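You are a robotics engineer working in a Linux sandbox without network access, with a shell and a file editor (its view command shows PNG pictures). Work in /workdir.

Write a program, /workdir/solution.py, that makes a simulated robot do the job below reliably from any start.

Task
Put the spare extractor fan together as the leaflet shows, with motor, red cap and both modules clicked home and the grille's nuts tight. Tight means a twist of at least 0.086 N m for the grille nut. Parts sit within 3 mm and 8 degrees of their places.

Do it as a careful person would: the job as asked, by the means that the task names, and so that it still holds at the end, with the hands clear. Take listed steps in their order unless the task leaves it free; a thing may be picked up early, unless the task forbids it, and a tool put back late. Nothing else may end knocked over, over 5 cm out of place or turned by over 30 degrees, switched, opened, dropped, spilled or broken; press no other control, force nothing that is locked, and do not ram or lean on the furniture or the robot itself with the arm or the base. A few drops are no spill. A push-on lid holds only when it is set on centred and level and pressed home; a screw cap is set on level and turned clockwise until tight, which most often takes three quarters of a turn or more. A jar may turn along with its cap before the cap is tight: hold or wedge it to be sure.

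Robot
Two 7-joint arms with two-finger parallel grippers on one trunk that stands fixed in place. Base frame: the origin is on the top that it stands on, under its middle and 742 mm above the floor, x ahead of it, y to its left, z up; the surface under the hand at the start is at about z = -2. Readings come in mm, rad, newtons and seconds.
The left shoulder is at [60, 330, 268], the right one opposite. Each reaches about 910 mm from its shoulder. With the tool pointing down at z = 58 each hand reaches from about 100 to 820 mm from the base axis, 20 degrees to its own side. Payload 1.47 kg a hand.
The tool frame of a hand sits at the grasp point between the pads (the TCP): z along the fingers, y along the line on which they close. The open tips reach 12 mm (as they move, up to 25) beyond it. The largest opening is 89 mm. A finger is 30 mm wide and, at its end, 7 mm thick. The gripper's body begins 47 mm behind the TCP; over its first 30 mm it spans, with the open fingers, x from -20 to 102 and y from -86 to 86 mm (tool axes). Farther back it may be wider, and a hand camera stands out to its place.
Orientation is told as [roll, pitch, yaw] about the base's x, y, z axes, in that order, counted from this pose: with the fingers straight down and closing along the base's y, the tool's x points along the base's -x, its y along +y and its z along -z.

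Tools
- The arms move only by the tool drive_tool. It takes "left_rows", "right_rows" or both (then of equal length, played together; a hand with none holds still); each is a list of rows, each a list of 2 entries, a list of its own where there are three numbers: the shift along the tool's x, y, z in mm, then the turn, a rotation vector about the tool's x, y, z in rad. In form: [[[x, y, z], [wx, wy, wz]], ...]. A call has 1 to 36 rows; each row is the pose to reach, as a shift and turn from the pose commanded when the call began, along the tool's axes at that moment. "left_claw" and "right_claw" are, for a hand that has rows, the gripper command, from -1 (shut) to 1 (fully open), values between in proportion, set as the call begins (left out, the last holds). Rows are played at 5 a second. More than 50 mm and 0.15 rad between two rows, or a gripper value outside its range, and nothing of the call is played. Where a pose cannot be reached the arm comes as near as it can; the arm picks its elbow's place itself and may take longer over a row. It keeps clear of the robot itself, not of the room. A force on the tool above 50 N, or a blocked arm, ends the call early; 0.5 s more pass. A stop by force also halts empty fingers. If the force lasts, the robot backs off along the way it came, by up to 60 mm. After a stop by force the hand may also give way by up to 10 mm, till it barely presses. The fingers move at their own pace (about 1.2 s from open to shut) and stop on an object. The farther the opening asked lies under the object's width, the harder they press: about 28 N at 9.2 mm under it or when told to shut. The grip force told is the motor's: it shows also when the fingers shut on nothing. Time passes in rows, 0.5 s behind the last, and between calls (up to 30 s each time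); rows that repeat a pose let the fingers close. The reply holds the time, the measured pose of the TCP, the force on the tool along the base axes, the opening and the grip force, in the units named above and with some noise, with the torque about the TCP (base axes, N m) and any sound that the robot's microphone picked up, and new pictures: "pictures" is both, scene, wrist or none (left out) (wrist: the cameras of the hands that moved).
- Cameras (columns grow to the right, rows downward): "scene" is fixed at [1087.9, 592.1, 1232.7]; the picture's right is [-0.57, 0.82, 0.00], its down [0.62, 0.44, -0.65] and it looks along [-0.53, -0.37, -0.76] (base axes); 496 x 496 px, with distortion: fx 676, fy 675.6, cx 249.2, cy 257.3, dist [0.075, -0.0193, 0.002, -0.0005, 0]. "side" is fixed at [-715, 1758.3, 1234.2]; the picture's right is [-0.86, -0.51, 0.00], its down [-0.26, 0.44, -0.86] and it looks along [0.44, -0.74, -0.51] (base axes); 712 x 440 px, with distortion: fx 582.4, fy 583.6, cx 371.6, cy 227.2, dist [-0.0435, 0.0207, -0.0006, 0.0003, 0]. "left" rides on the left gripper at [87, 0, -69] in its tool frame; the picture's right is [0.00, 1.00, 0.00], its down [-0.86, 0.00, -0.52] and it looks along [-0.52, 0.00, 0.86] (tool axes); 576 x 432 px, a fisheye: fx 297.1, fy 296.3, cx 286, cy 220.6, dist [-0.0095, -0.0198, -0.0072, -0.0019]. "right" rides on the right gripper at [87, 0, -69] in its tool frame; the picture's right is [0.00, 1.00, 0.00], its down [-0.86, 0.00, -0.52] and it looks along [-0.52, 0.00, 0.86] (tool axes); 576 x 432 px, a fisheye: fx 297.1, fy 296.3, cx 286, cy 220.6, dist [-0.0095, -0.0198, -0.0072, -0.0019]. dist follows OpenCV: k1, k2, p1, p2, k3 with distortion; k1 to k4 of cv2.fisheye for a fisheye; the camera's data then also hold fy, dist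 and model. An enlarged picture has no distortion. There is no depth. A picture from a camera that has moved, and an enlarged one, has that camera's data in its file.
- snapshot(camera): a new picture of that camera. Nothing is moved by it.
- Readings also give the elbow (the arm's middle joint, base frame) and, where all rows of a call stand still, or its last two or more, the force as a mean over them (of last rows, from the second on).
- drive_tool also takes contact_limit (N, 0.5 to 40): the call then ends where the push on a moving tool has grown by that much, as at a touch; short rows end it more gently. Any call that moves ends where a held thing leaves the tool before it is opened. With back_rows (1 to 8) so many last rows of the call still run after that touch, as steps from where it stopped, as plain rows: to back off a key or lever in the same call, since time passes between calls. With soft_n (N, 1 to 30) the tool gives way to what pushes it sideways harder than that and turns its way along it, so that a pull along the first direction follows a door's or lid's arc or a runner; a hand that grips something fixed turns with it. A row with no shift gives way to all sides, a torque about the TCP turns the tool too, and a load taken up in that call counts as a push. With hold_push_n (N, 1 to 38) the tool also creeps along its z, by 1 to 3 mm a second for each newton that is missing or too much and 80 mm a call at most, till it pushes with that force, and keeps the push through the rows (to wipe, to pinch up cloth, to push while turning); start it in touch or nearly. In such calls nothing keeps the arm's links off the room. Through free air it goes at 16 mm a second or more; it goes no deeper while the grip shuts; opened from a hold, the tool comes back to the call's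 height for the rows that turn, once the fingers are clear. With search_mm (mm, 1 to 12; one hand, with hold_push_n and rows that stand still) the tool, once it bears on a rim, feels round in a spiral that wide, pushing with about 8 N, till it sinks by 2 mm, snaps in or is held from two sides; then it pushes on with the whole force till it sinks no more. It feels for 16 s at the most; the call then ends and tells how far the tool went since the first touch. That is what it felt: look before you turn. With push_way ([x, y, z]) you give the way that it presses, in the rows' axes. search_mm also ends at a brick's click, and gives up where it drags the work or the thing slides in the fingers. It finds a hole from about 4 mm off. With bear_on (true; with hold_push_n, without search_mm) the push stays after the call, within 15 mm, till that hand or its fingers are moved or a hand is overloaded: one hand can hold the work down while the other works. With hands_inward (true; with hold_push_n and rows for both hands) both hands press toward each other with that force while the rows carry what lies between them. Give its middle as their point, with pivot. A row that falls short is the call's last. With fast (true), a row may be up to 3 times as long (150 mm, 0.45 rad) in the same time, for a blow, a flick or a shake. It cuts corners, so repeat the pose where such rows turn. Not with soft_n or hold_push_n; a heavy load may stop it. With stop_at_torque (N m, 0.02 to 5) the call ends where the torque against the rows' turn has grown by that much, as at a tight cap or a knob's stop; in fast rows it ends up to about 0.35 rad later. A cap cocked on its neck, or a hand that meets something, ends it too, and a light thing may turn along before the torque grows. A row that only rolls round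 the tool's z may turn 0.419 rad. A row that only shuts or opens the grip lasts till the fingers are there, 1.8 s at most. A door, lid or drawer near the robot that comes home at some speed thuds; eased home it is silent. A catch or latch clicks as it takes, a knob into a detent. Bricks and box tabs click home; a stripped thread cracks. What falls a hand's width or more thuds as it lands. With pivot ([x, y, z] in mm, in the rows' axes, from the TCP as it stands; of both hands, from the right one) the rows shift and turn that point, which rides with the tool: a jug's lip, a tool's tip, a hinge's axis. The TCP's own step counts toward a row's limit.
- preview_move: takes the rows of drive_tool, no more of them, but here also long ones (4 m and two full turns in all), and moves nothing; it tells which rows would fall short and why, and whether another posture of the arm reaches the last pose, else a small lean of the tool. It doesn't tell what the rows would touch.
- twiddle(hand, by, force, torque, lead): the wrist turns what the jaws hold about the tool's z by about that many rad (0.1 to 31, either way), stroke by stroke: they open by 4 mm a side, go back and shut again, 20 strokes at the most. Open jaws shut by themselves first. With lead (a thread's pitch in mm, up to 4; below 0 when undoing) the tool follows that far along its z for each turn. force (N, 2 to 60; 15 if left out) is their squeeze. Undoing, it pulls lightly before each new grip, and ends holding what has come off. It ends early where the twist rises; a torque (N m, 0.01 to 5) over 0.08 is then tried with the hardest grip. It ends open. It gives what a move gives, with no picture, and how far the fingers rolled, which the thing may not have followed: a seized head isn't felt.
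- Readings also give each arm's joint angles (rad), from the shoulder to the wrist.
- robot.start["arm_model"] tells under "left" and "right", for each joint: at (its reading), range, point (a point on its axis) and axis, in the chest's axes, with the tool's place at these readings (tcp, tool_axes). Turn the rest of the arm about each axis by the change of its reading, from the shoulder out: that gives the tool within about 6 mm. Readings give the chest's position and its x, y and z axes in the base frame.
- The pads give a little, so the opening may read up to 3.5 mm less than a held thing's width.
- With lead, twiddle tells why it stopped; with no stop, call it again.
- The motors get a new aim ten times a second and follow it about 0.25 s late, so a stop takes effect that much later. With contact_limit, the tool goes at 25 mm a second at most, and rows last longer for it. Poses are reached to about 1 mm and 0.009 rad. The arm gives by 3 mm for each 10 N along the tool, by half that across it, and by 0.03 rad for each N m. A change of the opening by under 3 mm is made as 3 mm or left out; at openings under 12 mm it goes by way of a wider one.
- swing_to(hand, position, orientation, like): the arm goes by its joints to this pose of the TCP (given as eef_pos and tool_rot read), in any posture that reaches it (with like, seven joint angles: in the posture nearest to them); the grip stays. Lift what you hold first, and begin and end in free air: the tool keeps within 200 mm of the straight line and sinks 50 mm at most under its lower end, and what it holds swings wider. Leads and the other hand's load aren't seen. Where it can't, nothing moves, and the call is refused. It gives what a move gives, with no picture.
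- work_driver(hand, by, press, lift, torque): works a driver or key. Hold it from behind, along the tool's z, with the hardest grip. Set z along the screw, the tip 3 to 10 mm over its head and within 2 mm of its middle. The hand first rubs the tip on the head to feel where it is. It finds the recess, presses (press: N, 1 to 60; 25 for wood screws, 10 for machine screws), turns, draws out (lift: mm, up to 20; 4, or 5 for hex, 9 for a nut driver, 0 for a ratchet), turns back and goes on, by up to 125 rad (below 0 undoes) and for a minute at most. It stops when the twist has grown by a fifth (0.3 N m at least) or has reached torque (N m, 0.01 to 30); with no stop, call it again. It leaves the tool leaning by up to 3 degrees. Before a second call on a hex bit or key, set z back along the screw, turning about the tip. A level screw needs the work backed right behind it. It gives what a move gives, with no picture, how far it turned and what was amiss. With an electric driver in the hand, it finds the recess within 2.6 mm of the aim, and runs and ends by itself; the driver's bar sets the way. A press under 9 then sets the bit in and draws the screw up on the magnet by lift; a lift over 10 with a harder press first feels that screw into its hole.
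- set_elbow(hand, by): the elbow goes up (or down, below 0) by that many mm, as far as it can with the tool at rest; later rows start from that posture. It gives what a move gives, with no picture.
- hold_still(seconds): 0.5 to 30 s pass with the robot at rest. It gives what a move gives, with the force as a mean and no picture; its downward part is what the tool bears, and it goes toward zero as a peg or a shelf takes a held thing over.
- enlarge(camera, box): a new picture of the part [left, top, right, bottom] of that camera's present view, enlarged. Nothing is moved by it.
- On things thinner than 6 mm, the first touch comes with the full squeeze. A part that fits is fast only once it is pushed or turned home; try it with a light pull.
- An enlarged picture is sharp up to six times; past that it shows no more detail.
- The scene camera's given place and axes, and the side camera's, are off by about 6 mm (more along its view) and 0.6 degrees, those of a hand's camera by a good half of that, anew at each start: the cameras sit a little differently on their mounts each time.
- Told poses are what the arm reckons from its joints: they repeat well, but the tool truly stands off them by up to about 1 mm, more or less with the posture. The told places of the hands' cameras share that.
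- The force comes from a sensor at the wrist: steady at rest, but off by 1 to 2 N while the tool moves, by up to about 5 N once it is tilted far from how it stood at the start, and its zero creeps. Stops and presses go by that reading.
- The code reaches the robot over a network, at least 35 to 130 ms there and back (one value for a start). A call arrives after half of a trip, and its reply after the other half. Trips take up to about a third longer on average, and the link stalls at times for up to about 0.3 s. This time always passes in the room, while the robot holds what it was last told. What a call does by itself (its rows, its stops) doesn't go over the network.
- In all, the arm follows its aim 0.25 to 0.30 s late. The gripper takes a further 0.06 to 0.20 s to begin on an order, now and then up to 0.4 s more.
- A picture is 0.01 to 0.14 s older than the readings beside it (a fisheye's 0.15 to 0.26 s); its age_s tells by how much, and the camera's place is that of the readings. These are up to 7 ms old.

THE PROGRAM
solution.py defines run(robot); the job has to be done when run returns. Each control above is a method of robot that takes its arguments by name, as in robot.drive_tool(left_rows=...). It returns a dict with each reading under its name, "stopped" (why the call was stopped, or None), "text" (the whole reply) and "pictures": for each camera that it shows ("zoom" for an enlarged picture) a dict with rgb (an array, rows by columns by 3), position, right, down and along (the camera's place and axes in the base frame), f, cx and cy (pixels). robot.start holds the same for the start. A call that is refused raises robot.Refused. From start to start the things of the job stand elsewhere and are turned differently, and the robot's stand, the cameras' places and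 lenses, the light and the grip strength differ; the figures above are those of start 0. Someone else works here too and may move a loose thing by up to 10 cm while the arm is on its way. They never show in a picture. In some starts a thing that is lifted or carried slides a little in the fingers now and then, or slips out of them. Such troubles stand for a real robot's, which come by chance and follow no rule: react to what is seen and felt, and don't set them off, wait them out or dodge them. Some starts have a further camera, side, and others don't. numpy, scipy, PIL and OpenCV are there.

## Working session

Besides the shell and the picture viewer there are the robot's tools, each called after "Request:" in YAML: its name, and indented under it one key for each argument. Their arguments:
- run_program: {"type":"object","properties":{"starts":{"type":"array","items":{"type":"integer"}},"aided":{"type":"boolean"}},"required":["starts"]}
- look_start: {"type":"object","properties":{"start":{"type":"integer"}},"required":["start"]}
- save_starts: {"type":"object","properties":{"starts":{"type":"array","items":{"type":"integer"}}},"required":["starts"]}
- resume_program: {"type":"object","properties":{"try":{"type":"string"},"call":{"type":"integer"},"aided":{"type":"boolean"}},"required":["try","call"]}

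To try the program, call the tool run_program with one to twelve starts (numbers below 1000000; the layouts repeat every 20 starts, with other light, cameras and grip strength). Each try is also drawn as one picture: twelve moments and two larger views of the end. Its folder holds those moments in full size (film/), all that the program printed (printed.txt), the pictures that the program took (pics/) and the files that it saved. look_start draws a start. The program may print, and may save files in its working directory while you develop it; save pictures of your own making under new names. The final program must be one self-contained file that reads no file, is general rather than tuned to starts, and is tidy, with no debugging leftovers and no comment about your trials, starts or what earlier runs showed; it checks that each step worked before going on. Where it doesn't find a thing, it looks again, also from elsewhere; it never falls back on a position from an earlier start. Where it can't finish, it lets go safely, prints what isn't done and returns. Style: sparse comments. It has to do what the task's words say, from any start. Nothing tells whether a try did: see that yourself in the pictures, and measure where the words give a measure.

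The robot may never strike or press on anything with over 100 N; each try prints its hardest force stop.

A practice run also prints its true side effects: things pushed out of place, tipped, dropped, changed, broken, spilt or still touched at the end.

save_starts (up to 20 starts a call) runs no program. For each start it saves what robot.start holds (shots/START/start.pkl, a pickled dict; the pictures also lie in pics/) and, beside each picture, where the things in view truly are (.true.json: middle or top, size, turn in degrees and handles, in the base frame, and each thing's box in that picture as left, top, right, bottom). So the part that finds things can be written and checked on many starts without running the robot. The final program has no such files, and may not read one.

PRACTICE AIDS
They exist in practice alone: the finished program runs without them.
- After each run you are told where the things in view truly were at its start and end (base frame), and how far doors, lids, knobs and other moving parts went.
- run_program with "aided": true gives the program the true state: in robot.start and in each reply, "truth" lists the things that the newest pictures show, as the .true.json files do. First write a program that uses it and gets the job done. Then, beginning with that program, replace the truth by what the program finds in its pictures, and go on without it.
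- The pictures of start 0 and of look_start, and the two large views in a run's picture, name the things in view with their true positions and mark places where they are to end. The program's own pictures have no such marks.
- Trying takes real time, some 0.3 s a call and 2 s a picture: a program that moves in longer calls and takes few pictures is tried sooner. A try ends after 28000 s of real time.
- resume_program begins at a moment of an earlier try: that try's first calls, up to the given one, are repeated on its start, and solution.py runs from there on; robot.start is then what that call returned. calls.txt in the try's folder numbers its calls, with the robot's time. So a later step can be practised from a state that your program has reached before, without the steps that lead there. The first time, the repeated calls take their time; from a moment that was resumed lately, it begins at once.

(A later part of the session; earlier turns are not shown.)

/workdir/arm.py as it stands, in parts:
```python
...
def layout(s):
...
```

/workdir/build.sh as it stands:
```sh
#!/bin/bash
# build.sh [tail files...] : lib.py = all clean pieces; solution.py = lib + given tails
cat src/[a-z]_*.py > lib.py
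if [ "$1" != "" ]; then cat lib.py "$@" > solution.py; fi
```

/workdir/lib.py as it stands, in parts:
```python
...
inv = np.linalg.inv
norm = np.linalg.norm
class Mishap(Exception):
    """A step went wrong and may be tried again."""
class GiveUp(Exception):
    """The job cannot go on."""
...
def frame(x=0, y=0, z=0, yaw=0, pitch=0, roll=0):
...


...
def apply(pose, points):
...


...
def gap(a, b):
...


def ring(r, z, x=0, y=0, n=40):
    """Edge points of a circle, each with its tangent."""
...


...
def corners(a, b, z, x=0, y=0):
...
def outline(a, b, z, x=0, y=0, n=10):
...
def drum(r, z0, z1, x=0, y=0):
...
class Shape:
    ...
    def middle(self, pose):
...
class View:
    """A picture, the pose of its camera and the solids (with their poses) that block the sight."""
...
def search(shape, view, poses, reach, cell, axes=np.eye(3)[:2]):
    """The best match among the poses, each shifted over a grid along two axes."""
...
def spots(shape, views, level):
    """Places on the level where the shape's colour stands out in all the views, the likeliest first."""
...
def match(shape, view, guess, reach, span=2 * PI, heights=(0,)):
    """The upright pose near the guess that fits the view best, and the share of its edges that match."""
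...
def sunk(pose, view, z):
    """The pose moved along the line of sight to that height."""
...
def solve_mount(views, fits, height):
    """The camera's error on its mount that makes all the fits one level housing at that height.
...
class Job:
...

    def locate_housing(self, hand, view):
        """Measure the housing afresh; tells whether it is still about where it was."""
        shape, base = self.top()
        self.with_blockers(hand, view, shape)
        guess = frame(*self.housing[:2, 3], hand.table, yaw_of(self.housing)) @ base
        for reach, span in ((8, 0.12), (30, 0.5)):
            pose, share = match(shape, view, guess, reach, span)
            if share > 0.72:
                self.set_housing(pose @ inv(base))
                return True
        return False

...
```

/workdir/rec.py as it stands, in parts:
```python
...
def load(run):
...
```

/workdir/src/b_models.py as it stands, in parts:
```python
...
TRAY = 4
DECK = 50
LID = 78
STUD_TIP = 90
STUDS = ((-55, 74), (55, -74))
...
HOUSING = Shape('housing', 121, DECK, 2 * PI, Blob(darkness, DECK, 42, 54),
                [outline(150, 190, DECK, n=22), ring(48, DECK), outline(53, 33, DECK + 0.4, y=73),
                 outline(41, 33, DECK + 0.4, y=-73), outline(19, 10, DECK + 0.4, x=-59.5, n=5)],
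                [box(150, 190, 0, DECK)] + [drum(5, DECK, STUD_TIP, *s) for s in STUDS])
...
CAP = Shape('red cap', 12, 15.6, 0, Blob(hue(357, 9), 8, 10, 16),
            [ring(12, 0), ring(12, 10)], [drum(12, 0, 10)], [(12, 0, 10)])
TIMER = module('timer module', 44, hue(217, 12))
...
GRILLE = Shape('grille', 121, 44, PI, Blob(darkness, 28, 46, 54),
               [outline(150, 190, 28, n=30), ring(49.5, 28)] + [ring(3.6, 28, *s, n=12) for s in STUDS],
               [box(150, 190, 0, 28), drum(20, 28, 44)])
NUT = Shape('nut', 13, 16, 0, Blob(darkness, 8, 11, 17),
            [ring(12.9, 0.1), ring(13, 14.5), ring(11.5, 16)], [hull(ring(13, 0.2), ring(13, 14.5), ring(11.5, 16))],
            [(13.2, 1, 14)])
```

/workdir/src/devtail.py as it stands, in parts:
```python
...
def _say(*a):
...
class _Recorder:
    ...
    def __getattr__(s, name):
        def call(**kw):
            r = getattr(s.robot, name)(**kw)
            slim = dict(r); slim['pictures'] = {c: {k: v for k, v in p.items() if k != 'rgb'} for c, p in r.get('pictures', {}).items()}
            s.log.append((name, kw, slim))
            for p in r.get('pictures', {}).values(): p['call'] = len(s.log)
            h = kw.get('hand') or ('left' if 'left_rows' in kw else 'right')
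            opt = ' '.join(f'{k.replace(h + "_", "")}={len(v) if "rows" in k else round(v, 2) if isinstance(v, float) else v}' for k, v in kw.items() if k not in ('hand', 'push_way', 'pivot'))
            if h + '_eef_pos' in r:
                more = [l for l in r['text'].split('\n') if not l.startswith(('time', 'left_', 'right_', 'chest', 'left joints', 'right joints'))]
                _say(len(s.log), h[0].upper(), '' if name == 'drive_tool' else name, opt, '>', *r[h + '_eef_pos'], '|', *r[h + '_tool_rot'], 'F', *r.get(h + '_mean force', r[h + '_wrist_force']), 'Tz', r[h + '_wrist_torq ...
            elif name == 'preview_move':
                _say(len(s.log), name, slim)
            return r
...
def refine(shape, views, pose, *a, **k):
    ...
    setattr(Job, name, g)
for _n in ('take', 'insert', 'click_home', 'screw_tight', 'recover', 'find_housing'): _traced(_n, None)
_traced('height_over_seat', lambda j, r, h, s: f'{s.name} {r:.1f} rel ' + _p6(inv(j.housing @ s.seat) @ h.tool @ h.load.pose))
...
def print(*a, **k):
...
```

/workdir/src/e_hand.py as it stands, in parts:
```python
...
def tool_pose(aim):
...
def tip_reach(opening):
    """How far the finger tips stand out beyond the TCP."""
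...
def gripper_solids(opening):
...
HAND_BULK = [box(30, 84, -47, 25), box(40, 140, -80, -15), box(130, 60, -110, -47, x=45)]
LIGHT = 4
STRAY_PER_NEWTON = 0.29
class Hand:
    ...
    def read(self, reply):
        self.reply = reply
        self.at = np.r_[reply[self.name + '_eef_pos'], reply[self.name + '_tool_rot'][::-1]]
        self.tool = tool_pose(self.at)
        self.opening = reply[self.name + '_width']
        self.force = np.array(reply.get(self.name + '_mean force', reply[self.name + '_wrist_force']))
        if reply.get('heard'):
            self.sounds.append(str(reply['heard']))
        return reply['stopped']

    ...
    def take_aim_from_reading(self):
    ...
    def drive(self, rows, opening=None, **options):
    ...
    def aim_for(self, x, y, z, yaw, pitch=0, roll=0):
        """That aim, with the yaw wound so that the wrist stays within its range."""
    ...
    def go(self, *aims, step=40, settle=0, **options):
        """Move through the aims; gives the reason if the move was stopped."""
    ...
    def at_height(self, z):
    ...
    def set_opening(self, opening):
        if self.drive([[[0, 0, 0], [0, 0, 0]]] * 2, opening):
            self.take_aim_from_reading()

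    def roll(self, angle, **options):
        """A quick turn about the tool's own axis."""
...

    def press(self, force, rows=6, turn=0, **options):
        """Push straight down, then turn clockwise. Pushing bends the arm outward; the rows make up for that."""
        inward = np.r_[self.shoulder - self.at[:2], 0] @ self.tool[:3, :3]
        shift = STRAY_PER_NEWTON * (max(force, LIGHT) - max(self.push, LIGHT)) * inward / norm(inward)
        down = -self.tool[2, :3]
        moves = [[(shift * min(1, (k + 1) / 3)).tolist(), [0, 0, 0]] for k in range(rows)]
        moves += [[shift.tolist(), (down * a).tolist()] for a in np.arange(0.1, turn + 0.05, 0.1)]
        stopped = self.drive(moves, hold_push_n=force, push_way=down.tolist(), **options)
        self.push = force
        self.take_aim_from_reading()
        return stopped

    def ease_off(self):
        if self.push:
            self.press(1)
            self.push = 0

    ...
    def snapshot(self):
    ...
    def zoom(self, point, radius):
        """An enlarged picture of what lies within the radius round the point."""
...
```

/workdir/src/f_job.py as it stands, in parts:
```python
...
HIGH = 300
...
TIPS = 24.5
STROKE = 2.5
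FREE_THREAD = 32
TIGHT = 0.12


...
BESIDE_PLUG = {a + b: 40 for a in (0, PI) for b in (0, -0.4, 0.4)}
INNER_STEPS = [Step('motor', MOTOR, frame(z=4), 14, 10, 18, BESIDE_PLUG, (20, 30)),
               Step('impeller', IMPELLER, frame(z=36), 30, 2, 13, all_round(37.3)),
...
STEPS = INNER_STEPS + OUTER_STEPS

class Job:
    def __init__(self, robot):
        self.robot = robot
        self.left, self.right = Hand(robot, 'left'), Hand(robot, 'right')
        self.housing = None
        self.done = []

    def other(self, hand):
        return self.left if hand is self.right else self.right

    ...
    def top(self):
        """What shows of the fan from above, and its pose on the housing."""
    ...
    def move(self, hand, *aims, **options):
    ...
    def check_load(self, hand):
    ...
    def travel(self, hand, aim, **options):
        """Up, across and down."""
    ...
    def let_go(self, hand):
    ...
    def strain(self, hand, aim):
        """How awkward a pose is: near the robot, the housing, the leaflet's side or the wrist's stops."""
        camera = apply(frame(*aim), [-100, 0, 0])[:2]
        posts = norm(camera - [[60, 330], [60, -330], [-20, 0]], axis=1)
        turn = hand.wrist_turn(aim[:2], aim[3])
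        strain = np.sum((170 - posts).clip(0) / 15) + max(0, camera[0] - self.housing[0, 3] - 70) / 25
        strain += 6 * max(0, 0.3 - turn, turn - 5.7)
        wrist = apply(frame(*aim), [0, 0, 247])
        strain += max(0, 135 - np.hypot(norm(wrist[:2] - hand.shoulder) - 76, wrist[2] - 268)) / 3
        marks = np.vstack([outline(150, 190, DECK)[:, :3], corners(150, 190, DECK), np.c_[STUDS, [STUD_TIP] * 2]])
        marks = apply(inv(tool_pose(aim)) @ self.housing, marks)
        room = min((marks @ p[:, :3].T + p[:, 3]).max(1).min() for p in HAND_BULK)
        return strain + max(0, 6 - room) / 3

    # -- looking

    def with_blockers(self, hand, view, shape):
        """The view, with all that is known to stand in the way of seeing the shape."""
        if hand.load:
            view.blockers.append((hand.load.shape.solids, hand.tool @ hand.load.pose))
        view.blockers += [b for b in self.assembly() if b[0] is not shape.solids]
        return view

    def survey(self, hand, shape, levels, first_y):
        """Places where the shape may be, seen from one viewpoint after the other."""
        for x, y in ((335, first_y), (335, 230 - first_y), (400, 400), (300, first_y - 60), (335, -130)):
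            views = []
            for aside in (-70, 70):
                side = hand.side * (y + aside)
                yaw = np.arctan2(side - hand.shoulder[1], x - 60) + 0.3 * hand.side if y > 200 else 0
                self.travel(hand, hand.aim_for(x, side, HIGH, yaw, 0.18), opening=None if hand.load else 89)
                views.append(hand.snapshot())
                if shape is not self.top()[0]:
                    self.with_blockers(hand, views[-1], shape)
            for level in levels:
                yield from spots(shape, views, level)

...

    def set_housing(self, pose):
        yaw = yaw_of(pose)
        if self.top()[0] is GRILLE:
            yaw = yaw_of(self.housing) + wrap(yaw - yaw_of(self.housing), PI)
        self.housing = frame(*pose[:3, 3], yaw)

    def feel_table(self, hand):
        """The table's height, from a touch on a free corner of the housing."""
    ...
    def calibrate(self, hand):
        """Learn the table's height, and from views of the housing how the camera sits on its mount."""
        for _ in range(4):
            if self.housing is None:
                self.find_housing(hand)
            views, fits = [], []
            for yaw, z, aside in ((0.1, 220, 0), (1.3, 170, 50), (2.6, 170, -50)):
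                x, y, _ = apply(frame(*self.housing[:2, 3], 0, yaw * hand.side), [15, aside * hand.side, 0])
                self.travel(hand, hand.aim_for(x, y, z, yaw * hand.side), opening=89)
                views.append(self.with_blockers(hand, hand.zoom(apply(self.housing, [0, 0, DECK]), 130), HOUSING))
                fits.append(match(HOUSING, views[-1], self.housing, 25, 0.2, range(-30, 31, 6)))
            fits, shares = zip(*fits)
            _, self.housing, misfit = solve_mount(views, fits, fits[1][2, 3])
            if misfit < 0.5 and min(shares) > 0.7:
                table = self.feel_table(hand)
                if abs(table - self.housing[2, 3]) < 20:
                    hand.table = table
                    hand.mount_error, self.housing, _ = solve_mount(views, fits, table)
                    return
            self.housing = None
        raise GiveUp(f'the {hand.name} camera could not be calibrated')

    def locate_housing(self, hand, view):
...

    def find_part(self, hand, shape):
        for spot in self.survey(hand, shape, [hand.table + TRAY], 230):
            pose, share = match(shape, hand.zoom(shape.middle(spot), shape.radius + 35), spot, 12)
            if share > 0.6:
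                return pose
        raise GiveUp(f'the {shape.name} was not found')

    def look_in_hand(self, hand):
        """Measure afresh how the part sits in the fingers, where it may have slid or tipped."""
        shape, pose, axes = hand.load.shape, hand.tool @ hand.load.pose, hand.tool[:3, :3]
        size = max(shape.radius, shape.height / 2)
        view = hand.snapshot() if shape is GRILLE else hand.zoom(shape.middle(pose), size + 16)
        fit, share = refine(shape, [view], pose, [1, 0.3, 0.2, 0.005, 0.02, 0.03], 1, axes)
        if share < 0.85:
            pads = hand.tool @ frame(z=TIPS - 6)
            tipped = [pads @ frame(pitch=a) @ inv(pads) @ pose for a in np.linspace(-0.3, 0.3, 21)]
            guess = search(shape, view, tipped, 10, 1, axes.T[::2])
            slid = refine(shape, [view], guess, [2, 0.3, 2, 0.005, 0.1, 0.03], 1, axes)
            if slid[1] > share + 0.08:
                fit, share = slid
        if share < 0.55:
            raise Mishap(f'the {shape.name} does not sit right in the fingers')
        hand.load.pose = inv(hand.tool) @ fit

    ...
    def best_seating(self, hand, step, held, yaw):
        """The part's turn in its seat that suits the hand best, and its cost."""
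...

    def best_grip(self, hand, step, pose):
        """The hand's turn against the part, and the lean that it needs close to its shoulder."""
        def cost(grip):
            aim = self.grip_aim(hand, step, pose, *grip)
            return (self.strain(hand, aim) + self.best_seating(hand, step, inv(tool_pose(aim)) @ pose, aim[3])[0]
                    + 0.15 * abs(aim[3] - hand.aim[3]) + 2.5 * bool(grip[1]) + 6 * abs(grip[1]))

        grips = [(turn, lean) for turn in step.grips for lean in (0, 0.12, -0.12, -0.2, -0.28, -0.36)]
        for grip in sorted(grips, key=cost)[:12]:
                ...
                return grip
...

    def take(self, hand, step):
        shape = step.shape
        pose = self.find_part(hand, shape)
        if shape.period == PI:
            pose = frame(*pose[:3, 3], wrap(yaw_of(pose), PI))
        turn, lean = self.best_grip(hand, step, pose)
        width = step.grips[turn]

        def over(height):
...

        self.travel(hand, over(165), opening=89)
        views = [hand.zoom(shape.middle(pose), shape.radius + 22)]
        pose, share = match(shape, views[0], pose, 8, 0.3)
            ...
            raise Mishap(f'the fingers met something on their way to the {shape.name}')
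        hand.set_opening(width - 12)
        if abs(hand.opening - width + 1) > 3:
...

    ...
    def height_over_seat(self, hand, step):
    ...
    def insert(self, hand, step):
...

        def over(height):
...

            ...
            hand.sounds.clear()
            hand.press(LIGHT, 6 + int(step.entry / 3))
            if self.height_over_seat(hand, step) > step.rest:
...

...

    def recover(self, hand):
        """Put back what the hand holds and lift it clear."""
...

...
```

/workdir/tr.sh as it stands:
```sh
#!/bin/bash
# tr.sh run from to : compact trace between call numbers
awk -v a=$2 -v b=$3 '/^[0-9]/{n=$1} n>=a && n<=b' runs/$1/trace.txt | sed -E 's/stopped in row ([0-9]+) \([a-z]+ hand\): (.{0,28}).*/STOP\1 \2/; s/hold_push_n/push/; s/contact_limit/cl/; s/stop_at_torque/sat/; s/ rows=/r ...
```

```bash
cd /workdir && sed -i "s/'left joints', 'right joints'/'head pan', 'stops so far'/" src/devtail.py && sed -i 's/s\/hold_push_n\/push\/;/s\/ head pan, tilt: \\[[^]]*\\]\/\/; s\/ stops so far: [0-9]+, the hardest at [0-9]+ N\/\/; s\/hold_push_n\/push\/;/' tr.sh && cat > sm.py <<'EOF'
"""sm.py run... : one compact line per stage"""
import sys,re
for run in sys.argv[1:]:
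    print('#####',run); out=[]; zs=None; last=None; stage=''; nst=0
    for l in open(f'runs/{run}/trace.txt'):
        l=l.rstrip()
        if l.startswith('=='):
            w=l.split(); stage=w[1]
            if stage in('take','recover','find_housing'): out.append(f'\n[{last}] '+(w[-1] if stage=='take' else stage)+':'); zs=None
            else: out.append('|')
        elif l.startswith('!!'): out.append('\n'+l)
        elif l.startswith('    fit'):
            w=l.split(); out.append(w[2][0 if w[2]!='locate_housing' else 7]+w[-1].lstrip('0'))
        elif l.startswith('  # best_grip'): out.append(re.sub(r'\s+',' ',l[14:]))
        elif l.startswith('  # calibrate'): out.append(l[14:])
        elif l.startswith('  # height'):
            h=float(l.split(' rel ')[0].split()[-1])
            if zs is None: zs=z-h; out.append(f'h={h}')
        elif re.match(r'\d+ [LR] ',l):
            last=l.split()[0]; z=float(l.split('>')[1].split()[2]); F=l.split(' F ')[1].split()
            m=re.search(r'hold_push_n=(\S+)',l); snd=re.search(r'heard: (\S+)',l); st=re.search(r'stopped in row (\d+) \(\w+ hand\): (.{0,34})',l)
            if m and m[1]!='1' and stage!='screw_tight' and stage:
                out.append(f"p{m[1]}{'s' if 'search' in l else ''}:"+(f'{z-zs:.1f}' if zs is not None else '')+f'/{float(F[2]):.0f}N')
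            if snd: out.append(snd[1].upper())
            if st and 'torque grew' in st[2]: out.append(f'T@{last}r{st[1]}={F[4]}')
            elif st and not('changed' in st[2] and stage in('','find_housing','click_home')): out.append(f'STOP@{last}({st[2][4:]})')
        elif not re.match(r'\d+ ',l) and not l.startswith('  #'): out.append('\n'+l)
    print(' '.join(out))
EOF
python3 sm.py 017_start0 017_start4 017_start16
```

```text
##### 017_start0

[1] find_housing: f.91 c1.00 c1.00 c1.00 p4:/4N left mount -1.6 -4.8 -1.5 -0.0 -0.0 0.2 housing 346.3 60.0 -2.3 0.0 0.0 3.0 
[17] motor: f.99 [0 0] t.99 t.99 t.99 l.99 | l.96 h1.00 p4:/-1N h=2.0 | p10:1.6/9N p16:0.1/13N SNAP 
[43] impeller: f.86 [0.52 0. ] t.88 t.89 t.89 l.96 | l.81 l.81 h.90 p4:/3N h=28.5 p8:14.2/-0N p8s:-2.9/7N 
[68] cap: f.97 [1.05 0. ] t1.00 t1.00 t1.00 l.94 | l.79 l.90 h1.00 p4:/3N h=7.3 p8:7.3/9N p8s:0.4/7N STOP@90(ank and bears again, or is hel) | p10:-0.0/10N p16:-0.6/16N p4:13.7/2N p16:13.5/15N p24:12.4/24N SNAP 
[101] module: f.98 [0 0] t1.00 t1.00 t1.00 l.99 | l1.00 h.99 p4:/2N h=9.1 | p10:5.3/7N p16:3.5/15N p4:17.0/1N p16:16.7/15N p24:13.1/23N SNAP 
[132] module: f.99 [1.57 0. ] t1.00 t1.00 t1.00 l1.00 | l.95 h1.00 p4:/3N h=14.0 p8:9.7/6N | p10:8.9/9N p16:5.5/15N p4:18.6/1N p16:18.3/16N p24:17.2/24N p31:13.0/31N SNAP c.99 c1.00 c1.00 p4:-5.6/4N right mount 2.2 0.9 -1.0 0.1 0.1 0.2 housing 344.5 57.4 -2.4 0.0 0.0 0.4 
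[177] grille: f.98 [3.78 0. ] t.88 t.92 t.92 l.95 | h1.00 l.93 l.99 p4:/-1N h=-0.0 
[203] nut: f.15 f.17 f.78 [ 4.71 -0.36] t.95 t.90 t.90 l.94 | l.96 h.99 p4:/1N h=7.6 | T@305r18=-0.11 T@311r8=-0.08 
[314] nut: f.19 f.13 f.94 [5.76 0. ] t.95 t.83 t.84 l.85 l.67 | l.92 h.94 p4:/2N h=5.0 | T@416r17=-0.11 T@422r8=-0.2 
!! The fan is put together. 
!! wall 1273 cpu 11
##### 017_start4

[1] find_housing: f1.00 c.98 c.96 c.90 p4:/4N left mount 1.9 -0.8 3.5 0.1 0.1 0.2 housing 374.8 -76.5 -6.5 0.0 0.0 172.5 
[17] motor: f.90 [2.74 0. ] t.95 t.79 t.83 l.95 | l.94 h.89 p4:/-1N h=1.5 | p10:1.4/9N p16:1.3/14N p4:14.3/0N p16:13.7/15N p24:13.5/24N p31:12.3/31N SNAP 
[49] impeller: f.91 [0. 0.] t.89 t.41 t.46 
!! Trying the impeller again: the impeller is not where it was. 
[58] recover: 
[61] impeller: f.91 [0. 0.] t.88 t.84 t.85 l.89 | l.78 l.74 h.87 p4:/-0N h=8.3 p8:0.2/8N 
[85] cap: f.99 [0. 0.] t1.00 t.67 t.67 l.37 l.89 | l.78 l.89 h.99 p4:/2N h=3.5 | p10:3.4/10N p16:2.3/15N SNAP 
[110] module: f.90 [1.57 0. ] t1.00 t.97 t.98 l.75 l.92 | l.87 h.93 p4:/3N h=13.8 p8:10.1/6N p8s:5.4/8N | p10:5.4/10N p16:5.4/16N p4:18.7/2N p16:18.5/16N p24:17.8/24N p31:13.6/32N SNAP 
[144] module: f.99 [1.57 0. ] t1.00 t.90 t.94 l.97 | l.79 l.79 h1.00 p4:/2N h=10.9 p8:10.1/7N p8s:5.4/8N | p10:5.4/10N p16:5.5/15N p4:18.7/2N p16:18.1/15N p24:17.6/23N p31:13.6/1N SNAP STOP@177(force on the tool passed its l) c1.00 c1.00 c1.00 p4:-5.7/3N right mount 1.9 -0.2 -2.6 0.1 -0.4 0.3 housing 368.8 -77.7 -7.1 0.0 0.0 173.0 
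[192] grille: f.95 [3.78 0. ] t.90 t.92 t.92 l.97 | h.98 l.45 l.93 l.94 p4:/-0N h=10.3 p8:0.0/5N 
[220] nut: f.96 [ 4.19 -0.12] t.98 t.98 t.98 l.98 | l.96 h.91 p4:/2N h=6.3 | T@320r17=-0.13 T@326r5=0.0 
[329] nut: f.22 f.25 f.23 f.92 [ 4.19 -0.36] t.97 t.74 t.97 l.95 | l.76 l.99 h.97 p4:/3N h=10.5 p8:5.8/5N | T@433r17=-0.08 T@439r8=-0.11 
!! The fan is put together. 
!! wall 1340 cpu 11
##### 017_start16

[1] find_housing: f1.00 c1.00 c1.00 c1.00 p4:/4N left mount 0.7 -2.3 -2.9 0.2 0.2 -0.1 housing 360.9 138.9 -2.0 0.0 0.0 15.7 
[18] motor: f.98 [3.14 0. ] t.98 t.72 t.82 l.95 | l.99 h1.00 p4:/-1N h=2.9 | p10:0.8/7N p16:0.7/14N p4:15.1/0N p16:12.7/16N p24:11.9/25N SNAP 
[51] impeller: f.89 [0.52 0. ] t.90 t.66 t.68 l.95 | l.89 h.90 p4:/0N h=11.3 p8:0.4/8N 
[76] cap: f.99 [1.57 0. ] t1.00 t.70 t.83 l.96 | l1.00 h1.00 p4:/3N h=9.1 p8:4.4/3N | p10:2.6/9N SNAP 
[101] module: f.99 [1.57 0. ] t1.00 t1.00 t1.00 l.78 l.97 | l1.00 h.97 p4:/3N h=14.1 p8:14.1/8N p8s:6.0/6N STOP@123(ank and bears again, or is hel) | p10:4.9/9N p16:4.2/15N p4:17.0/1N p16:14.5/14N p24:13.1/23N SNAP 
[134] module: f1.00 [1.57 0. ] t1.00 t.68 t.70 l.95 | l.97 h1.00 p4:/2N h=11.5 p8:10.6/7N p8s:6.2/8N | p10:6.2/10N p16:6.1/15N p4:19.1/2N p16:19.0/16N p24:18.3/24N p31:14.1/28N SNAP STOP@166(force on the tool passed its l) c.95 c.95 c.97 p4:-5.6/4N right mount -3.7 2.5 3.9 -0.1 -0.2 0.3 housing 364.0 142.6 -2.5 0.0 0.0 13.4 
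[180] grille: f.86 [3.78 0. ] t.88 t.78 t.80 l.94 | h1.00 l.94 l.98 p4:/-1N h=-0.1 
[206] nut: f.83 [5.76 0. ] t.95 t.97 t.97 l.98 | l.98 h1.00 p4:/2N h=6.4 | T@306r18=0.03 T@312r6=-0.1 
[315] nut: f.98 [0. 0.] t.93 t.84 t.84 l.92 | l.93 h.94 p4:/2N h=5.5 | T@415r18=-0.12 T@421r7=-0.08 
!! The fan is put together. 
!! wall 1272 cpu 10
```

```bash
cd /workdir && ./tr.sh 017_start0 414 424 150; grep -m1 -o "stopped in row.*torque grew.*" runs/017_start0/trace.txt; cat > src/x3.py <<'EOF'


def run(robot):
    j = Job(robot); R = j.right; R.push = 9
    def state():
        t = robot.snapshot(camera='right')['truth']
        n = min((x for x in t if 'nut' in x['name']), key=lambda x: norm(np.subtract(x['centre'][:2], R.at[:2])))
        g = [x['yaw'] for x in t if 'housing' in x['name'] or x['name'] == 'fan grille']
        _say('S', round(np.degrees(R.at[3]), 1), 'nut', n['yaw'], 'fan', g, 'T', R.reply['right_wrist_torque'][2], 'z', R.at[2], 'w', R.opening)
    state()
    for a in [0.04] * 12 + [-0.04] * 8:
        R.drive([[[0, 0, 0], [0, 0, a]]] * 3, hold_push_n=9); state()
EOF
./build.sh src/x3.py src/devtail.py
```

```text
414 R r1 > 407.4 -11.7 104.8 | -0.009 0.007 0.595 F -0.1 0.6 -0.5 w 38.1
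415 R r2 claw=-0.69 > 406.9 -11.5 105.7 | -0.009 0.007 0.595 F -0.45 0.85 -0.3 w 25.3 g 27.7
416 R r29 push=9 sat=0.12 > 407.0 -11.4 105.4 | -0.001 0.002 -0.562 F -0.5 -0.1 1.1 Tz -0.11 w 25.3 g 28.4 STOP17 the torque grew by the amoun
417 R r6 push=1 > 408.4 -10.2 105.3 | -0.003 0.004 -0.555 F -1.14 -1.0 1.04 Tz 0.14 w 25.3 g 27.9
418 R r2 claw=-0.16 > 408.4 -10.1 105.2 | -0.003 0.004 -0.555 F -0.07 0.23 -0.53 w 37.8
419 R r4 > 408.9 -10.4 104.9 | 0.004 0.004 0.59 F 0.1 0.2 -0.4 w 37.8
420 R r1 > 407.1 -11.1 104.7 | 0.002 0.003 0.592 F 0.1 0.3 -0.4 w 37.8
421 R r2 claw=-0.69 > 407.1 -11.2 104.8 | 0.002 0.004 0.59 F 0.1 0.1 -0.24 Tz -0.03 w 25.3 g 27.6
422 R r29 push=9 sat=0.12 > 407.0 -10.9 104.2 | 0.004 -0.005 0.374 F 0.2 0.6 -0.3 Tz -0.2 w 25.6 g 27.8 STOP8 the torque grew by the amoun
423 R r6 push=1 > 408.0 -9.7 104.4 | 0.004 -0.003 0.384 F -1.11 -0.91 1.47 Tz -0.06 w 25.6 g 28.1
424 R r2 claw=-0.16 > 408.1 -9.7 104.3 | 0.004 -0.005 0.373 F -0.06 0.37 -0.51 w 37.1
stopped in row 18 (right hand): the torque grew by the amount asked; the commanded pose is now the measured one
```

Request:
resume_program:
  try: "017_start0"
  call: 422
  aided: true

```text
start 0: the program ran to its end; ended at 764 s after 43 calls; force stops 0; side effects: fan nut0 is still touched; picture: runs/018_start0/film.png
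truly, at the start (base frame, mm): spare fan housing middle [346.0, 60.0, 43.0], turned -87.0 degrees; fan impeller middle [419.0, 393.0, 13.0], turned -83.0 degrees; fan grille middle [332.0, -208.0, 24.0], turned -81.0 degrees; fan motor middle [313.0, 262.0, 33.0], turned -83.0 degrees; impeller cap middle [306.0, 332.0, 9.0], turned -83.0 degrees; timer module middle [297.0, 401.0, 19.0], turned -83.0 degrees; damp sensor module middle [434.0, 278.0, 19.0], turned -83.0 degrees; grille nut middle [203.0, -177.0, 10.0], turned -81.0 degrees; grille nut middle [218.0, -276.0, 10.0], turned -81.0 degrees; fan leaflet middle [617.0, 66.0, 130.0], turned -95.0 degrees; fan parts tray middle [366.0, 335.0, 4.0], turned -83.0 degrees; fan cover tray middle [287.0, -215.0, 4.0], turned -81.0 degrees
truly, at the end (base frame, mm): spare fan housing middle [352.0, 64.0, 43.0], turned -88.0 degrees; fan impeller middle [352.0, 64.0, 45.0], turned -80.0 degrees; fan grille middle [353.0, 63.0, 70.0], turned -89.0 degrees; fan motor middle [350.0, 64.0, 33.0], turned -88.0 degrees; impeller cap middle [352.0, 64.0, 64.0], turned -76.0 degrees; timer module middle [350.0, 137.0, 51.0], turned -89.0 degrees; damp sensor module middle [354.0, -9.0, 51.0], turned -88.0 degrees; grille nut middle [409.0, -9.0, 84.0], turned -77.0 degrees; grille nut middle [295.0, 136.0, 84.0], turned -2.0 degrees; fan leaflet middle [617.0, 66.0, 130.0], turned -95.0 degrees; fan cover tray middle [287.0, -215.0, 4.0], turned -81.0 degrees; fan parts tray middle [366.0, 335.0, 4.0], turned -83.0 degrees
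truly, parts that move: teal welcome box left inner wall turns from 90 (shut) to 0 (open) degrees: -0 at the start, -0 to -0 on the way, -0 at the end
wall 105 cpu 1
```

```bash
cd /workdir && grep "^S" runs/018_start0/trace.txt; ./tr.sh 017_start4 90 101 130 | grep -v "preview\|best_grip"
```

```text
S 21.4 nut -73.0 fan [-88.0, -88.0] T -0.2 z 104.3 w 25.6
S 19.7 nut -73.0 fan [-88.0, -88.0] T 0.1 z 104.1 w 25.6
S 17.5 nut -75.0 fan [-88.0, -88.0] T 0.17 z 104.0 w 25.6
S 15.2 nut -77.0 fan [-88.0, -88.0] T 0.15 z 103.9 w 25.6
S 13.2 nut -78.0 fan [-88.0, -88.0] T 0.14 z 103.9 w 25.6
S 10.9 nut -79.0 fan [-88.0, -88.0] T 0.2 z 103.8 w 25.6
S 8.4 nut -80.0 fan [-88.0, -88.0] T 0.21 z 103.6 w 25.6
S 6.2 nut -80.0 fan [-88.0, -88.0] T 0.12 z 103.4 w 25.6
S 3.7 nut -80.0 fan [-88.0, -88.0] T 0.19 z 103.2 w 25.6
S 1.6 nut -80.0 fan [-88.0, -88.0] T 0.22 z 103.0 w 25.6
S -0.4 nut -80.0 fan [-88.0, -88.0] T 0.19 z 102.8 w 25.3
S -2.8 nut -80.0 fan [-88.0, -88.0] T 0.23 z 102.6 w 25.6
S -5.5 nut -81.0 fan [-88.0, -89.0] T 0.28 z 102.3 w 25.6
S -3.6 nut -81.0 fan [-88.0, -89.0] T -0.04 z 102.2 w 25.6
S -1.3 nut -81.0 fan [-88.0, -89.0] T -0.04 z 102.0 w 25.6
S 0.7 nut -81.0 fan [-88.0, -89.0] T -0.13 z 101.8 w 25.6
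S 2.9 nut -81.0 fan [-88.0, -89.0] T -0.2 z 101.5 w 25.6
S 5.3 nut -81.0 fan [-88.0, -89.0] T -0.2 z 101.2 w 25.6
S 7.5 nut -81.0 fan [-88.0, -89.0] T -0.23 z 101.1 w 25.6
S 9.8 nut -79.0 fan [-88.0, -89.0] T -0.16 z 101.1 w 25.6
S 12.2 nut -77.0 fan [-88.0, -89.0] T -0.07 z 101.1 w 25.6
92 L r9 claw=1.0 > 295.4 197.7 187.5 | 0.002 -0.002 0.002 F 0.3 -0.2 -0.41 w 88.8
    fit 24 take red cap 296.8 197.7 -2.3 0.0 0.1 0.0 1.00
94 L r6 > 296.5 197.7 49.3 | 0.002 -0.002 0.002 F 0.47 -0.34 -0.26 w 88.8
    fit 25 take red cap 297.6 197.7 -5.0 0.1 0.3 0.0 0.67
    fit 26 take red cap 296.4 197.7 -1.3 -0.1 0.5 -0.0 0.67
96 L r4 claw=-0.01 > 297.1 197.5 40.0 | 0.003 0.0 0.003 F 0.19 -0.18 0.04 w 43.9
97 L r4 cl=6 > 297.4 197.5 21.7 | 0.003 0.0 0.003 F 0.1 -0.2 0.3 w 43.9
98 L r2 claw=-0.73 > 297.4 197.4 22.0 | 0.002 0.0 0.003 F -0.02 -0.3 1.02 w 23.5 g 27.6
    fit 27 look_in_hand red cap 298.0 197.5 -5.0 0.0 -0.6 -0.0 0.37
    fit 28 look_in_hand red cap 297.0 197.5 -1.4 -0.0 0.8 0.0 0.89
  # look_in_hand red cap -0.4 0.0 -23.4 -0.1 0.8 -0.2
== insert left red cap
100 L r19 > 374.1 -76.8 120.1 | 0.003 -0.019 -0.124 F 0.25 -0.2 0.14 w 23.5 g 27.7
    fit 29 look_in_hand red cap 374.1 -76.7 96.7 0.1 -0.5 -7.3 0.78
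    fit 30 look_in_hand red cap 373.6 -76.6 97.4 0.1 -0.9 -7.3 0.89
  # look_in_hand red cap -1.0 0.1 -22.7 -0.1 0.1 -0.2
    fit 31 locate_housing housing 373.8 -76.8 -6.9 -0.1 -0.2 172.6 0.99
```

```bash
cd /workdir && cat > c7.py <<'EOF'
import sys,pickle,lib
from c1 import *
from arm import layout
SH={s.name:s for s in vars(lib).values() if isinstance(s,Shape)}
TN={'housing':'spare fan housing','motor':'fan motor','impeller':'fan impeller','red cap':'impeller cap','timer module':'timer module','damp sensor module':'damp sensor module','grille':'fan grille'}
for run in sys.argv[1:]:
    s=int(run.split('start')[1]); T=layout(s%20)
    st,log=rec.load('runs/'+run); fits=pickle.load(open(f'runs/{run}/fits.pkl','rb')); seen=set(); o=[]; last=None
    for who,name,p0,p,sh,vs in fits:
        n,pose,bl=vs[-1]
        if n in seen or name in('nut','motor'): continue
        seen.add(n); t=T[TN[name]]
        if p[2,3]>20 or who in('find_housing','locate_housing'): continue
        if name=='housing' and n>30: break
        v=View(list(log[n-1][2]['pictures'].values())[0],pose,bl); S=SH[name]
        q=search(S,v,[sunk(p,v,t['foot_top_z'][0])],5,0.7); q,sh=refine(S,[v],q,[3,3,3,.01,.01,.05],0.7)
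        z=q[2,3]-t['foot_top_z'][0]; m=sunk(frame(*S.middle(q)),v,t['foot_top_z'][0]+S.height/2)
        d=m[:2,3]-t['centre'][:2]; r=pose[:2,0]; 
        if name!=last: o.append('\n '+name[:6]); last=name
        o.append(f'| d{norm(q[:3,3]-v.eye):.0f} fw{d@[-r[1],r[0]]:+.1f} rt{d@r:+.1f} z{z:+.1f} {sh:.2f}')
    print(run,*o)
EOF
python3 c7.py 017_start4 017_start16 017_start0
```

```text
017_start4 
 housin | d300 fw-1.5 rt-2.2 z+4.3 0.98 | d258 fw-1.7 rt-3.8 z+4.4 0.96 | d258 fw-0.2 rt-2.5 z+3.7 0.90 
 impell | d416 fw+0.7 rt+0.0 z+1.1 0.91 | d269 fw-0.2 rt-0.6 z+1.2 0.89 | d150 fw+4.3 rt+4.4 z-0.4 0.08 | d402 fw+54.2 rt-5.6 z+1.6 0.89 | d270 fw+53.8 rt-5.1 z+1.0 0.88 | d151 fw+53.8 rt-5.5 z+0.6 0.81 | d134 fw+53.4 rt-5.7 z+0.4 0.89 
 red ca | d394 fw-0.4 rt+0.8 z+0.5 0.99 | d270 fw-1.0 rt+0.7 z+0.8 1.00 | d145 fw-2.2 rt-0.2 z+1.0 1.00 | d123 fw-2.9 rt+0.5 z+1.7 0.98 
 damp s | d443 fw+0.3 rt+3.2 z-0.3 0.90 | d268 fw-3.0 rt+1.1 z+1.1 1.00 | d161 fw-3.5 rt+0.6 z+0.4 1.00 | d140 fw-3.7 rt+0.6 z-0.0 0.92 
 timer  | d384 fw-1.6 rt+3.0 z+1.3 0.99 | d269 fw-3.0 rt-0.6 z+0.7 1.00 | d161 fw-3.9 rt-0.6 z+0.5 1.00 | d140 fw-4.4 rt-0.8 z+0.7 0.88
017_start16 
 housin | d301 fw-4.1 rt-0.7 z-0.9 1.00 | d258 fw-4.4 rt-0.8 z-0.9 1.00 | d261 fw-4.5 rt-2.6 z-1.1 1.00 
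 impell | d427 fw+0.5 rt-0.8 z+1.0 0.88 | d275 fw+0.6 rt-0.2 z+0.7 0.90 | d157 fw+0.3 rt+0.9 z+0.6 0.87 | d140 fw+0.3 rt-0.5 z+0.4 0.95 
 red ca | d395 fw+0.0 rt-0.7 z+0.3 0.99 | d275 fw+0.7 rt+0.0 z+0.2 1.00 | d151 fw-0.8 rt+0.6 z+1.2 1.00 | d134 fw-1.1 rt+0.1 z+1.4 0.94 
 damp s | d405 fw-0.9 rt-0.3 z+0.6 0.99 | d275 fw-0.4 rt+0.3 z+1.0 1.00 | d168 fw-1.2 rt+0.3 z+0.4 1.00 | d147 fw-1.6 rt+0.5 z-0.2 0.97 
 timer  | d418 fw+0.7 rt-0.7 z+0.6 1.00 | d275 fw+0.9 rt+0.2 z-0.1 1.00 | d167 fw+0.3 rt+1.1 z+0.1 1.00 | d147 fw+0.0 rt+0.2 z+0.4 0.78
017_start0 
 housin | d299 fw-5.1 rt+1.3 z+0.8 1.00 | d255 fw-5.3 rt+1.0 z+1.0 1.00 | d260 fw-4.5 rt+1.5 z+0.6 1.00 
 impell | d427 fw-0.6 rt-1.4 z+1.1 0.86 | d273 fw+0.7 rt-0.9 z+0.8 0.88 | d156 fw+0.7 rt-0.9 z+0.5 0.88 | d139 fw+1.0 rt-1.7 z+0.1 0.95 
 red ca | d387 fw-0.9 rt-0.4 z+0.2 0.97 | d273 fw-0.5 rt-0.2 z+0.8 1.00 | d150 fw-0.7 rt-0.0 z+1.3 1.00 | d129 fw-1.0 rt+0.1 z+1.4 0.94 
 damp s | d421 fw-0.6 rt-0.7 z-0.6 0.95 | d273 fw-0.5 rt-0.3 z+0.5 1.00 | d166 fw-0.6 rt-0.5 z+0.3 1.00 | d144 fw-0.6 rt-0.4 z+0.1 0.99 
 timer  | d401 fw-1.0 rt+0.2 z+0.8 0.99 | d273 fw-0.6 rt-0.1 z+0.6 1.00 | d167 fw-0.9 rt-0.1 z+0.4 1.00 | d145 fw-0.9 rt-1.3 z+0.3 1.00
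```

```bash
cd /workdir && cat > ed.py <<'EOF'
def edit(p, *pairs):
    s = open(p).read()
    for a, b in zip(pairs[::2], pairs[1::2]):
        if isinstance(a, tuple):
            assert s.count(a[0]) == 1, (s.count(a[0]), a[0])
            i = s.index(a[0]); k = s.index(a[1], i + 1); s = s[:i] + b + s[k:]
        else:
            assert s.count(a) == 1, (s.count(a), a)
            s = s.replace(a, b)
    open(p, 'w').write(s)
EOF
python3 - <<'EOF'
from ed import edit
edit('src/e_hand.py', ('    def press(self', '    def ease_off'), '''    def counter_stray(self, force):
        """The shift that makes up for how this push bends the arm away from its shoulder."""
        inward = np.r_[self.shoulder - self.at[:2], 0] @ self.tool[:3, :3]
        growth, self.push = max(force, LIGHT) - max(self.push, LIGHT), force
        return STRAY_PER_NEWTON * growth * inward / norm(inward)

    def bear(self, rows, **options):
        stopped = self.drive([[shift.tolist(), turn.tolist()] for shift, turn in rows], **options)
        if stopped:
            self.push = LIGHT
        self.take_aim_from_reading()
        return stopped

    def press(self, force, rows=6, turn=0, **options):
        """Push straight down with this force, then turn clockwise."""
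        shift, down = self.counter_stray(force), -self.tool[2, :3]
        moves = [(shift * min(1, (k + 1) / 3), 0 * down) for k in range(rows)]
        moves += [(shift, a * down) for a in np.linspace(0, turn, int(np.ceil(turn / 0.1)) + 1)[1:]]
        return self.bear(moves, hold_push_n=force, push_way=down.tolist(), **options)

    def sink(self, force):
        """Go down until the tool bears on something."""
        for _ in range(4):
            height = self.at[2]
            self.press(force)
            if height - self.at[2] < 1 or self.force[2] > 0.6 * force:
                return

    def push_harder(self):
        self.bear([(self.counter_stray(self.force[2] + 3) - 1.2 * self.tool[2, :3], np.zeros(3))] * 2)

    def clicked(self):
        return any('snap' in sound or 'click' in sound for sound in self.sounds)

''')
edit('src/f_job.py',
"frame(z=4), 14, 10, 18,", "frame(z=4), 14, 4.5, 18,",
"        self.done = []\n", "        self.done = []\n        self.obstacles = []\n",
('        marks = np.vstack([outline(150, 190, DECK)', '    # -- looking'), '''        marks = np.vstack([outline(150, 190, DECK)[:, :3], corners(150, 190, DECK), np.c_[STUDS, [STUD_TIP] * 2]])
        return strain + crowding(HAND_BULK, aim, apply(self.housing, marks))

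''',
'class Job:\n', '''def crowding(solids, aim, points):
    """A cost for solids of the hand that come close to the points at this aim."""
    points = apply(inv(tool_pose(aim)), points)
    room = min((points @ planes[:, :3].T + planes[:, 3]).max(1).min() for planes in solids)
    return max(0, 6 - room) / 3


class Job:
''',
('    def survey(self', '    def set_housing'), '''    def survey(self, hand, first_y):
        """Pairs of views of the table, from one place after the other."""
        for x, y in ((335, first_y), (335, 230 - first_y), (400, 400), (300, first_y - 60), (335, -130)):
            views = []
            for aside in (-70, 70):
                side = hand.side * (y + aside)
                yaw = np.arctan2(side - hand.shoulder[1], x - 60) + 0.3 * hand.side if y > 200 else 0
                self.travel(hand, hand.aim_for(x, side, HIGH, yaw, 0.18), opening=None if hand.load else 89)
                views.append(hand.snapshot())
            yield views

    def find_housing(self, hand):
        shape, base = self.top()
        table, heights = (-5, (-14, 0, 14)) if hand.table is None else (hand.table, (0,))
        for views in self.survey(hand, 60):
            for spot in spots(shape, views, table + base[2, 3]):
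                pose, share = match(shape, hand.zoom(shape.middle(spot), 150), spot, 15, heights=heights)
                if share > 0.66:
                    self.set_housing(pose @ inv(base))
                    return
        raise GiveUp('the housing was not found')

''',
'''                table = self.feel_table(hand)
                if abs(table - self.housing[2, 3]) < 20:
                    hand.table = table
                    hand.mount_error, self.housing, _ = solve_mount(views, fits, table)
                    return
''','''                table = self.feel_table(hand)
                view = self.with_blockers(hand, hand.snapshot(), HOUSING)
                error, self.housing, _ = solve_mount(views, fits, table)
                view.pose = view.pose @ error
                if match(HOUSING, view, self.housing, 3, 0)[1] > 0.7:
                    hand.mount_error, hand.table = error, table
                    return
''',
('    def find_part(self', '    def look_in_hand'), '''    def find_part(self, hand, shape):
        """The part's pose, and points on the other loose parts."""
        level = hand.table + TRAY
        for views in self.survey(hand, 230):
            views = [self.with_blockers(hand, view, shape) for view in views]
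            for spot in spots(shape, views, level):
                pose, share = match(shape, hand.zoom(shape.middle(spot), shape.radius + 35), spot, 12)
                if share > 0.6:
                    loose = {s.shape for s in STEPS if s not in self.done} - {GRILLE}
                    return pose, [apply(place, ring(other.radius, min(other.height, 35))[:, :3]) for other in loose
                                  for place in spots(other, views, level)[:1 + (other is NUT)] if gap(place, pose) > 20]
        raise GiveUp(f'the {shape.name} was not found')

    def measure_part(self, hand, shape, guess):
        view = hand.zoom(shape.middle(guess), shape.radius + 22)
        pose, share = refine(shape, [view], match(shape, view, guess, 6, 0)[0], [3, 3, 3, 0.005, 0.005, 0.02])
        if share < 0.6:
            raise Mishap(f'the {shape.name} is not where it was')
        return sunk(pose, view, hand.table + TRAY * (pose[2, 3] > hand.table + 0.6 * TRAY))

''',
'''    def best_grip(self, hand, step, pose):
''','''    def best_grip(self, hand, step, pose, obstacles):
''',
'''            return (self.strain(hand, aim) + self.best_seating(hand, step, inv(tool_pose(aim)) @ pose, aim[3])[0]
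                    + 0.15''','''            return (self.strain(hand, aim) + self.best_seating(hand, step, inv(tool_pose(aim)) @ pose, aim[3])[0]
                    + 2 * sum(crowding(solids[step.grips[grip[0]]], aim, points) for points in obstacles)
                    + 0.15''',
'''        grips = [(turn, lean)''','''        solids = {width: gripper_solids(width + PLAY) + HAND_BULK[2:] for width in set(step.grips.values())}
        grips = [(turn, lean)''',
'STROKE = 2.5\n','PLAY = 16\nSTROKE = 2.5\n',
"        pose = self.find_part(hand, shape)\n","        pose, neighbours = self.find_part(hand, shape)\n",
"self.best_grip(hand, step, pose)\n","self.best_grip(hand, step, pose, neighbours + self.obstacles)\n",
("        views = [hand.zoom(shape.middle(pose), shape.radius + 22)]","        hand.set_opening(width - 12)"),
'''        pose = self.measure_part(hand, shape, pose)
        self.move(hand, over(shape.height + 12), settle=2)
        pose = self.measure_part(hand, shape, pose)
        self.move(hand, over(shape.height + 5), opening=width + PLAY, settle=3)
        hand.go(over(step.tips), step=5, contact_limit=6)
        if hand.at[2] > over(step.tips)[2] + 2:
            self.obstacles.append(apply(hand.tool, corners(20, width + PLAY + 7, TIPS)))
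            raise Mishap(f'the fingers met something on their way to the {shape.name}')
''',
("            hand.press(LIGHT, 6 + int(step.entry / 3))","    def recover"),
'''            hand.sink(LIGHT)
            if self.height_over_seat(hand, step) > step.rest:
                hand.sink(2 * LIGHT)
            if self.height_over_seat(hand, step) > step.rest:
                hand.press(2 * LIGHT, search_mm=3)
            self.check_load(hand)
            if -5 < self.height_over_seat(hand, step) < step.rest:
                return
            hand.ease_off()
        raise Mishap(f'the {step.name} did not go in')

    def click_home(self, hand, step):
        """Push the part while it is gripped; where that is not enough, with the finger tips from above."""
        if not hand.clicked():
            hand.press(GRIPPED_PUSH)
        hand.ease_off()
        x, y = (hand.tool @ hand.load.pose)[:2, 3]
        self.let_go(hand)
        if hand.clicked():
            return
        opening, height = step.thumb
        home = (self.housing @ step.seat)[2, 3] + height + tip_reach(opening)
        self.travel(hand, np.r_[x, y, home + step.rest + 6, hand.aim[3], 0, 0])
        hand.set_opening(opening)
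        hand.sink(LIGHT)
        hand.press(GRIPPED_PUSH)
        while not hand.clicked() and hand.force[2] < HARDEST_PUSH and hand.at[2] > home - 4:
            if hand.push_harder():
                break
        if not hand.clicked() and abs(hand.at[2] - home) > 1.5:
            raise Mishap(f'the {step.name} did not click home')
        hand.ease_off()

    def tightens(self, hand):
        """Go on in small steps, since the hand springs back from a stop; tells whether the twist holds up."""
        hand.press(HOLD_DOWN, 4)
        high = 0
        for _ in range(9):
            hand.press(HOLD_DOWN, 1, 0.06)
            high += hand.twist > TIGHT
            if high == 3:
                return True
        return False

    def screw_tight(self, hand, step):
        """Start the thread, run the nut down and tighten it; the push keeps the fan from turning along."""
        hand.press(LIGHT, 3, 1.6, pivot=hand.load.pose[:3, 3].tolist())
        hand.ease_off()
        x, y = (hand.tool @ hand.load.pose)[:2, 3]
        self.let_go(hand)
        yaw = np.arctan2(y - hand.shoulder[1], x - hand.shoulder[0]) + 0.15 * hand.side
        start = hand.aim_for(x, y, hand.table + LID + 6 + TIPS, yaw)
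        self.move(hand, hand.at_height(start[2] + 5), np.r_[x, y, start[2] + 5, hand.aim[3], 0, 0])
        resisted = False
        for stroke in range(3 * FREE_STROKES):
            hand.roll(hand.aim[3] - start[3])
            self.move(hand, start)
            hand.set_opening(14)
            if abs(hand.opening - 2 * NUT.radius) > 4:
                raise Mishap(f'the {step.name} is not on its stud')
            if stroke == 0:
                hand.press(LIGHT, 4, STROKE, stop_at_torque=0.08)
            elif stroke < FREE_STROKES and not resisted:
                resisted = hand.roll(STROKE, stop_at_torque=0.08)
            elif hand.press(HOLD_DOWN, 4, STROKE, stop_at_torque=0.1) and self.tightens(hand):
                self.let_go(hand)
                return
            self.let_go(hand)
        raise GiveUp(f'the {step.name} does not get tight')

''',
'FREE_THREAD = 32\nTIGHT = 0.12\n','FREE_STROKES = 13\nGRIPPED_PUSH = 15\nHARDEST_PUSH = 40\nHOLD_DOWN = 9\nTIGHT = 0.135\n')
edit('src/e_hand.py',
"        self.bear([(self.counter_stray","        return self.bear([(self.counter_stray",
"        if reply.get('heard'):","        self.twist = reply[self.name + '_wrist_torque'][2]\n        if reply.get('heard'):",
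"        if self.drive([[[0, 0, 0], [0, 0, 0]]] * 2, opening):","        if self.drive([[[0, 0, 0], [0, 0, 0]]], opening):")
edit('src/b_models.py','[ring(12, 0), ring(12, 10)], [drum(12, 0, 10)], [(12, 0, 10)]','[ring(12.1, 0), ring(12.1, 10)], [drum(12.1, 0, 10)], [(12.1, 0, 10)]')
edit('sm.py',"            if snd: out.append(snd[1].upper())","            if m and 'rows=2 ' in l: out.append(F[4])\n            if snd: out.append(snd[1].upper()+f'({pf:.0f}N z{z})')\n            pf=float(F[2])")
EOF
./build.sh src/devtail.py && python3 -c "import lib"
```

```text
(no output)
```

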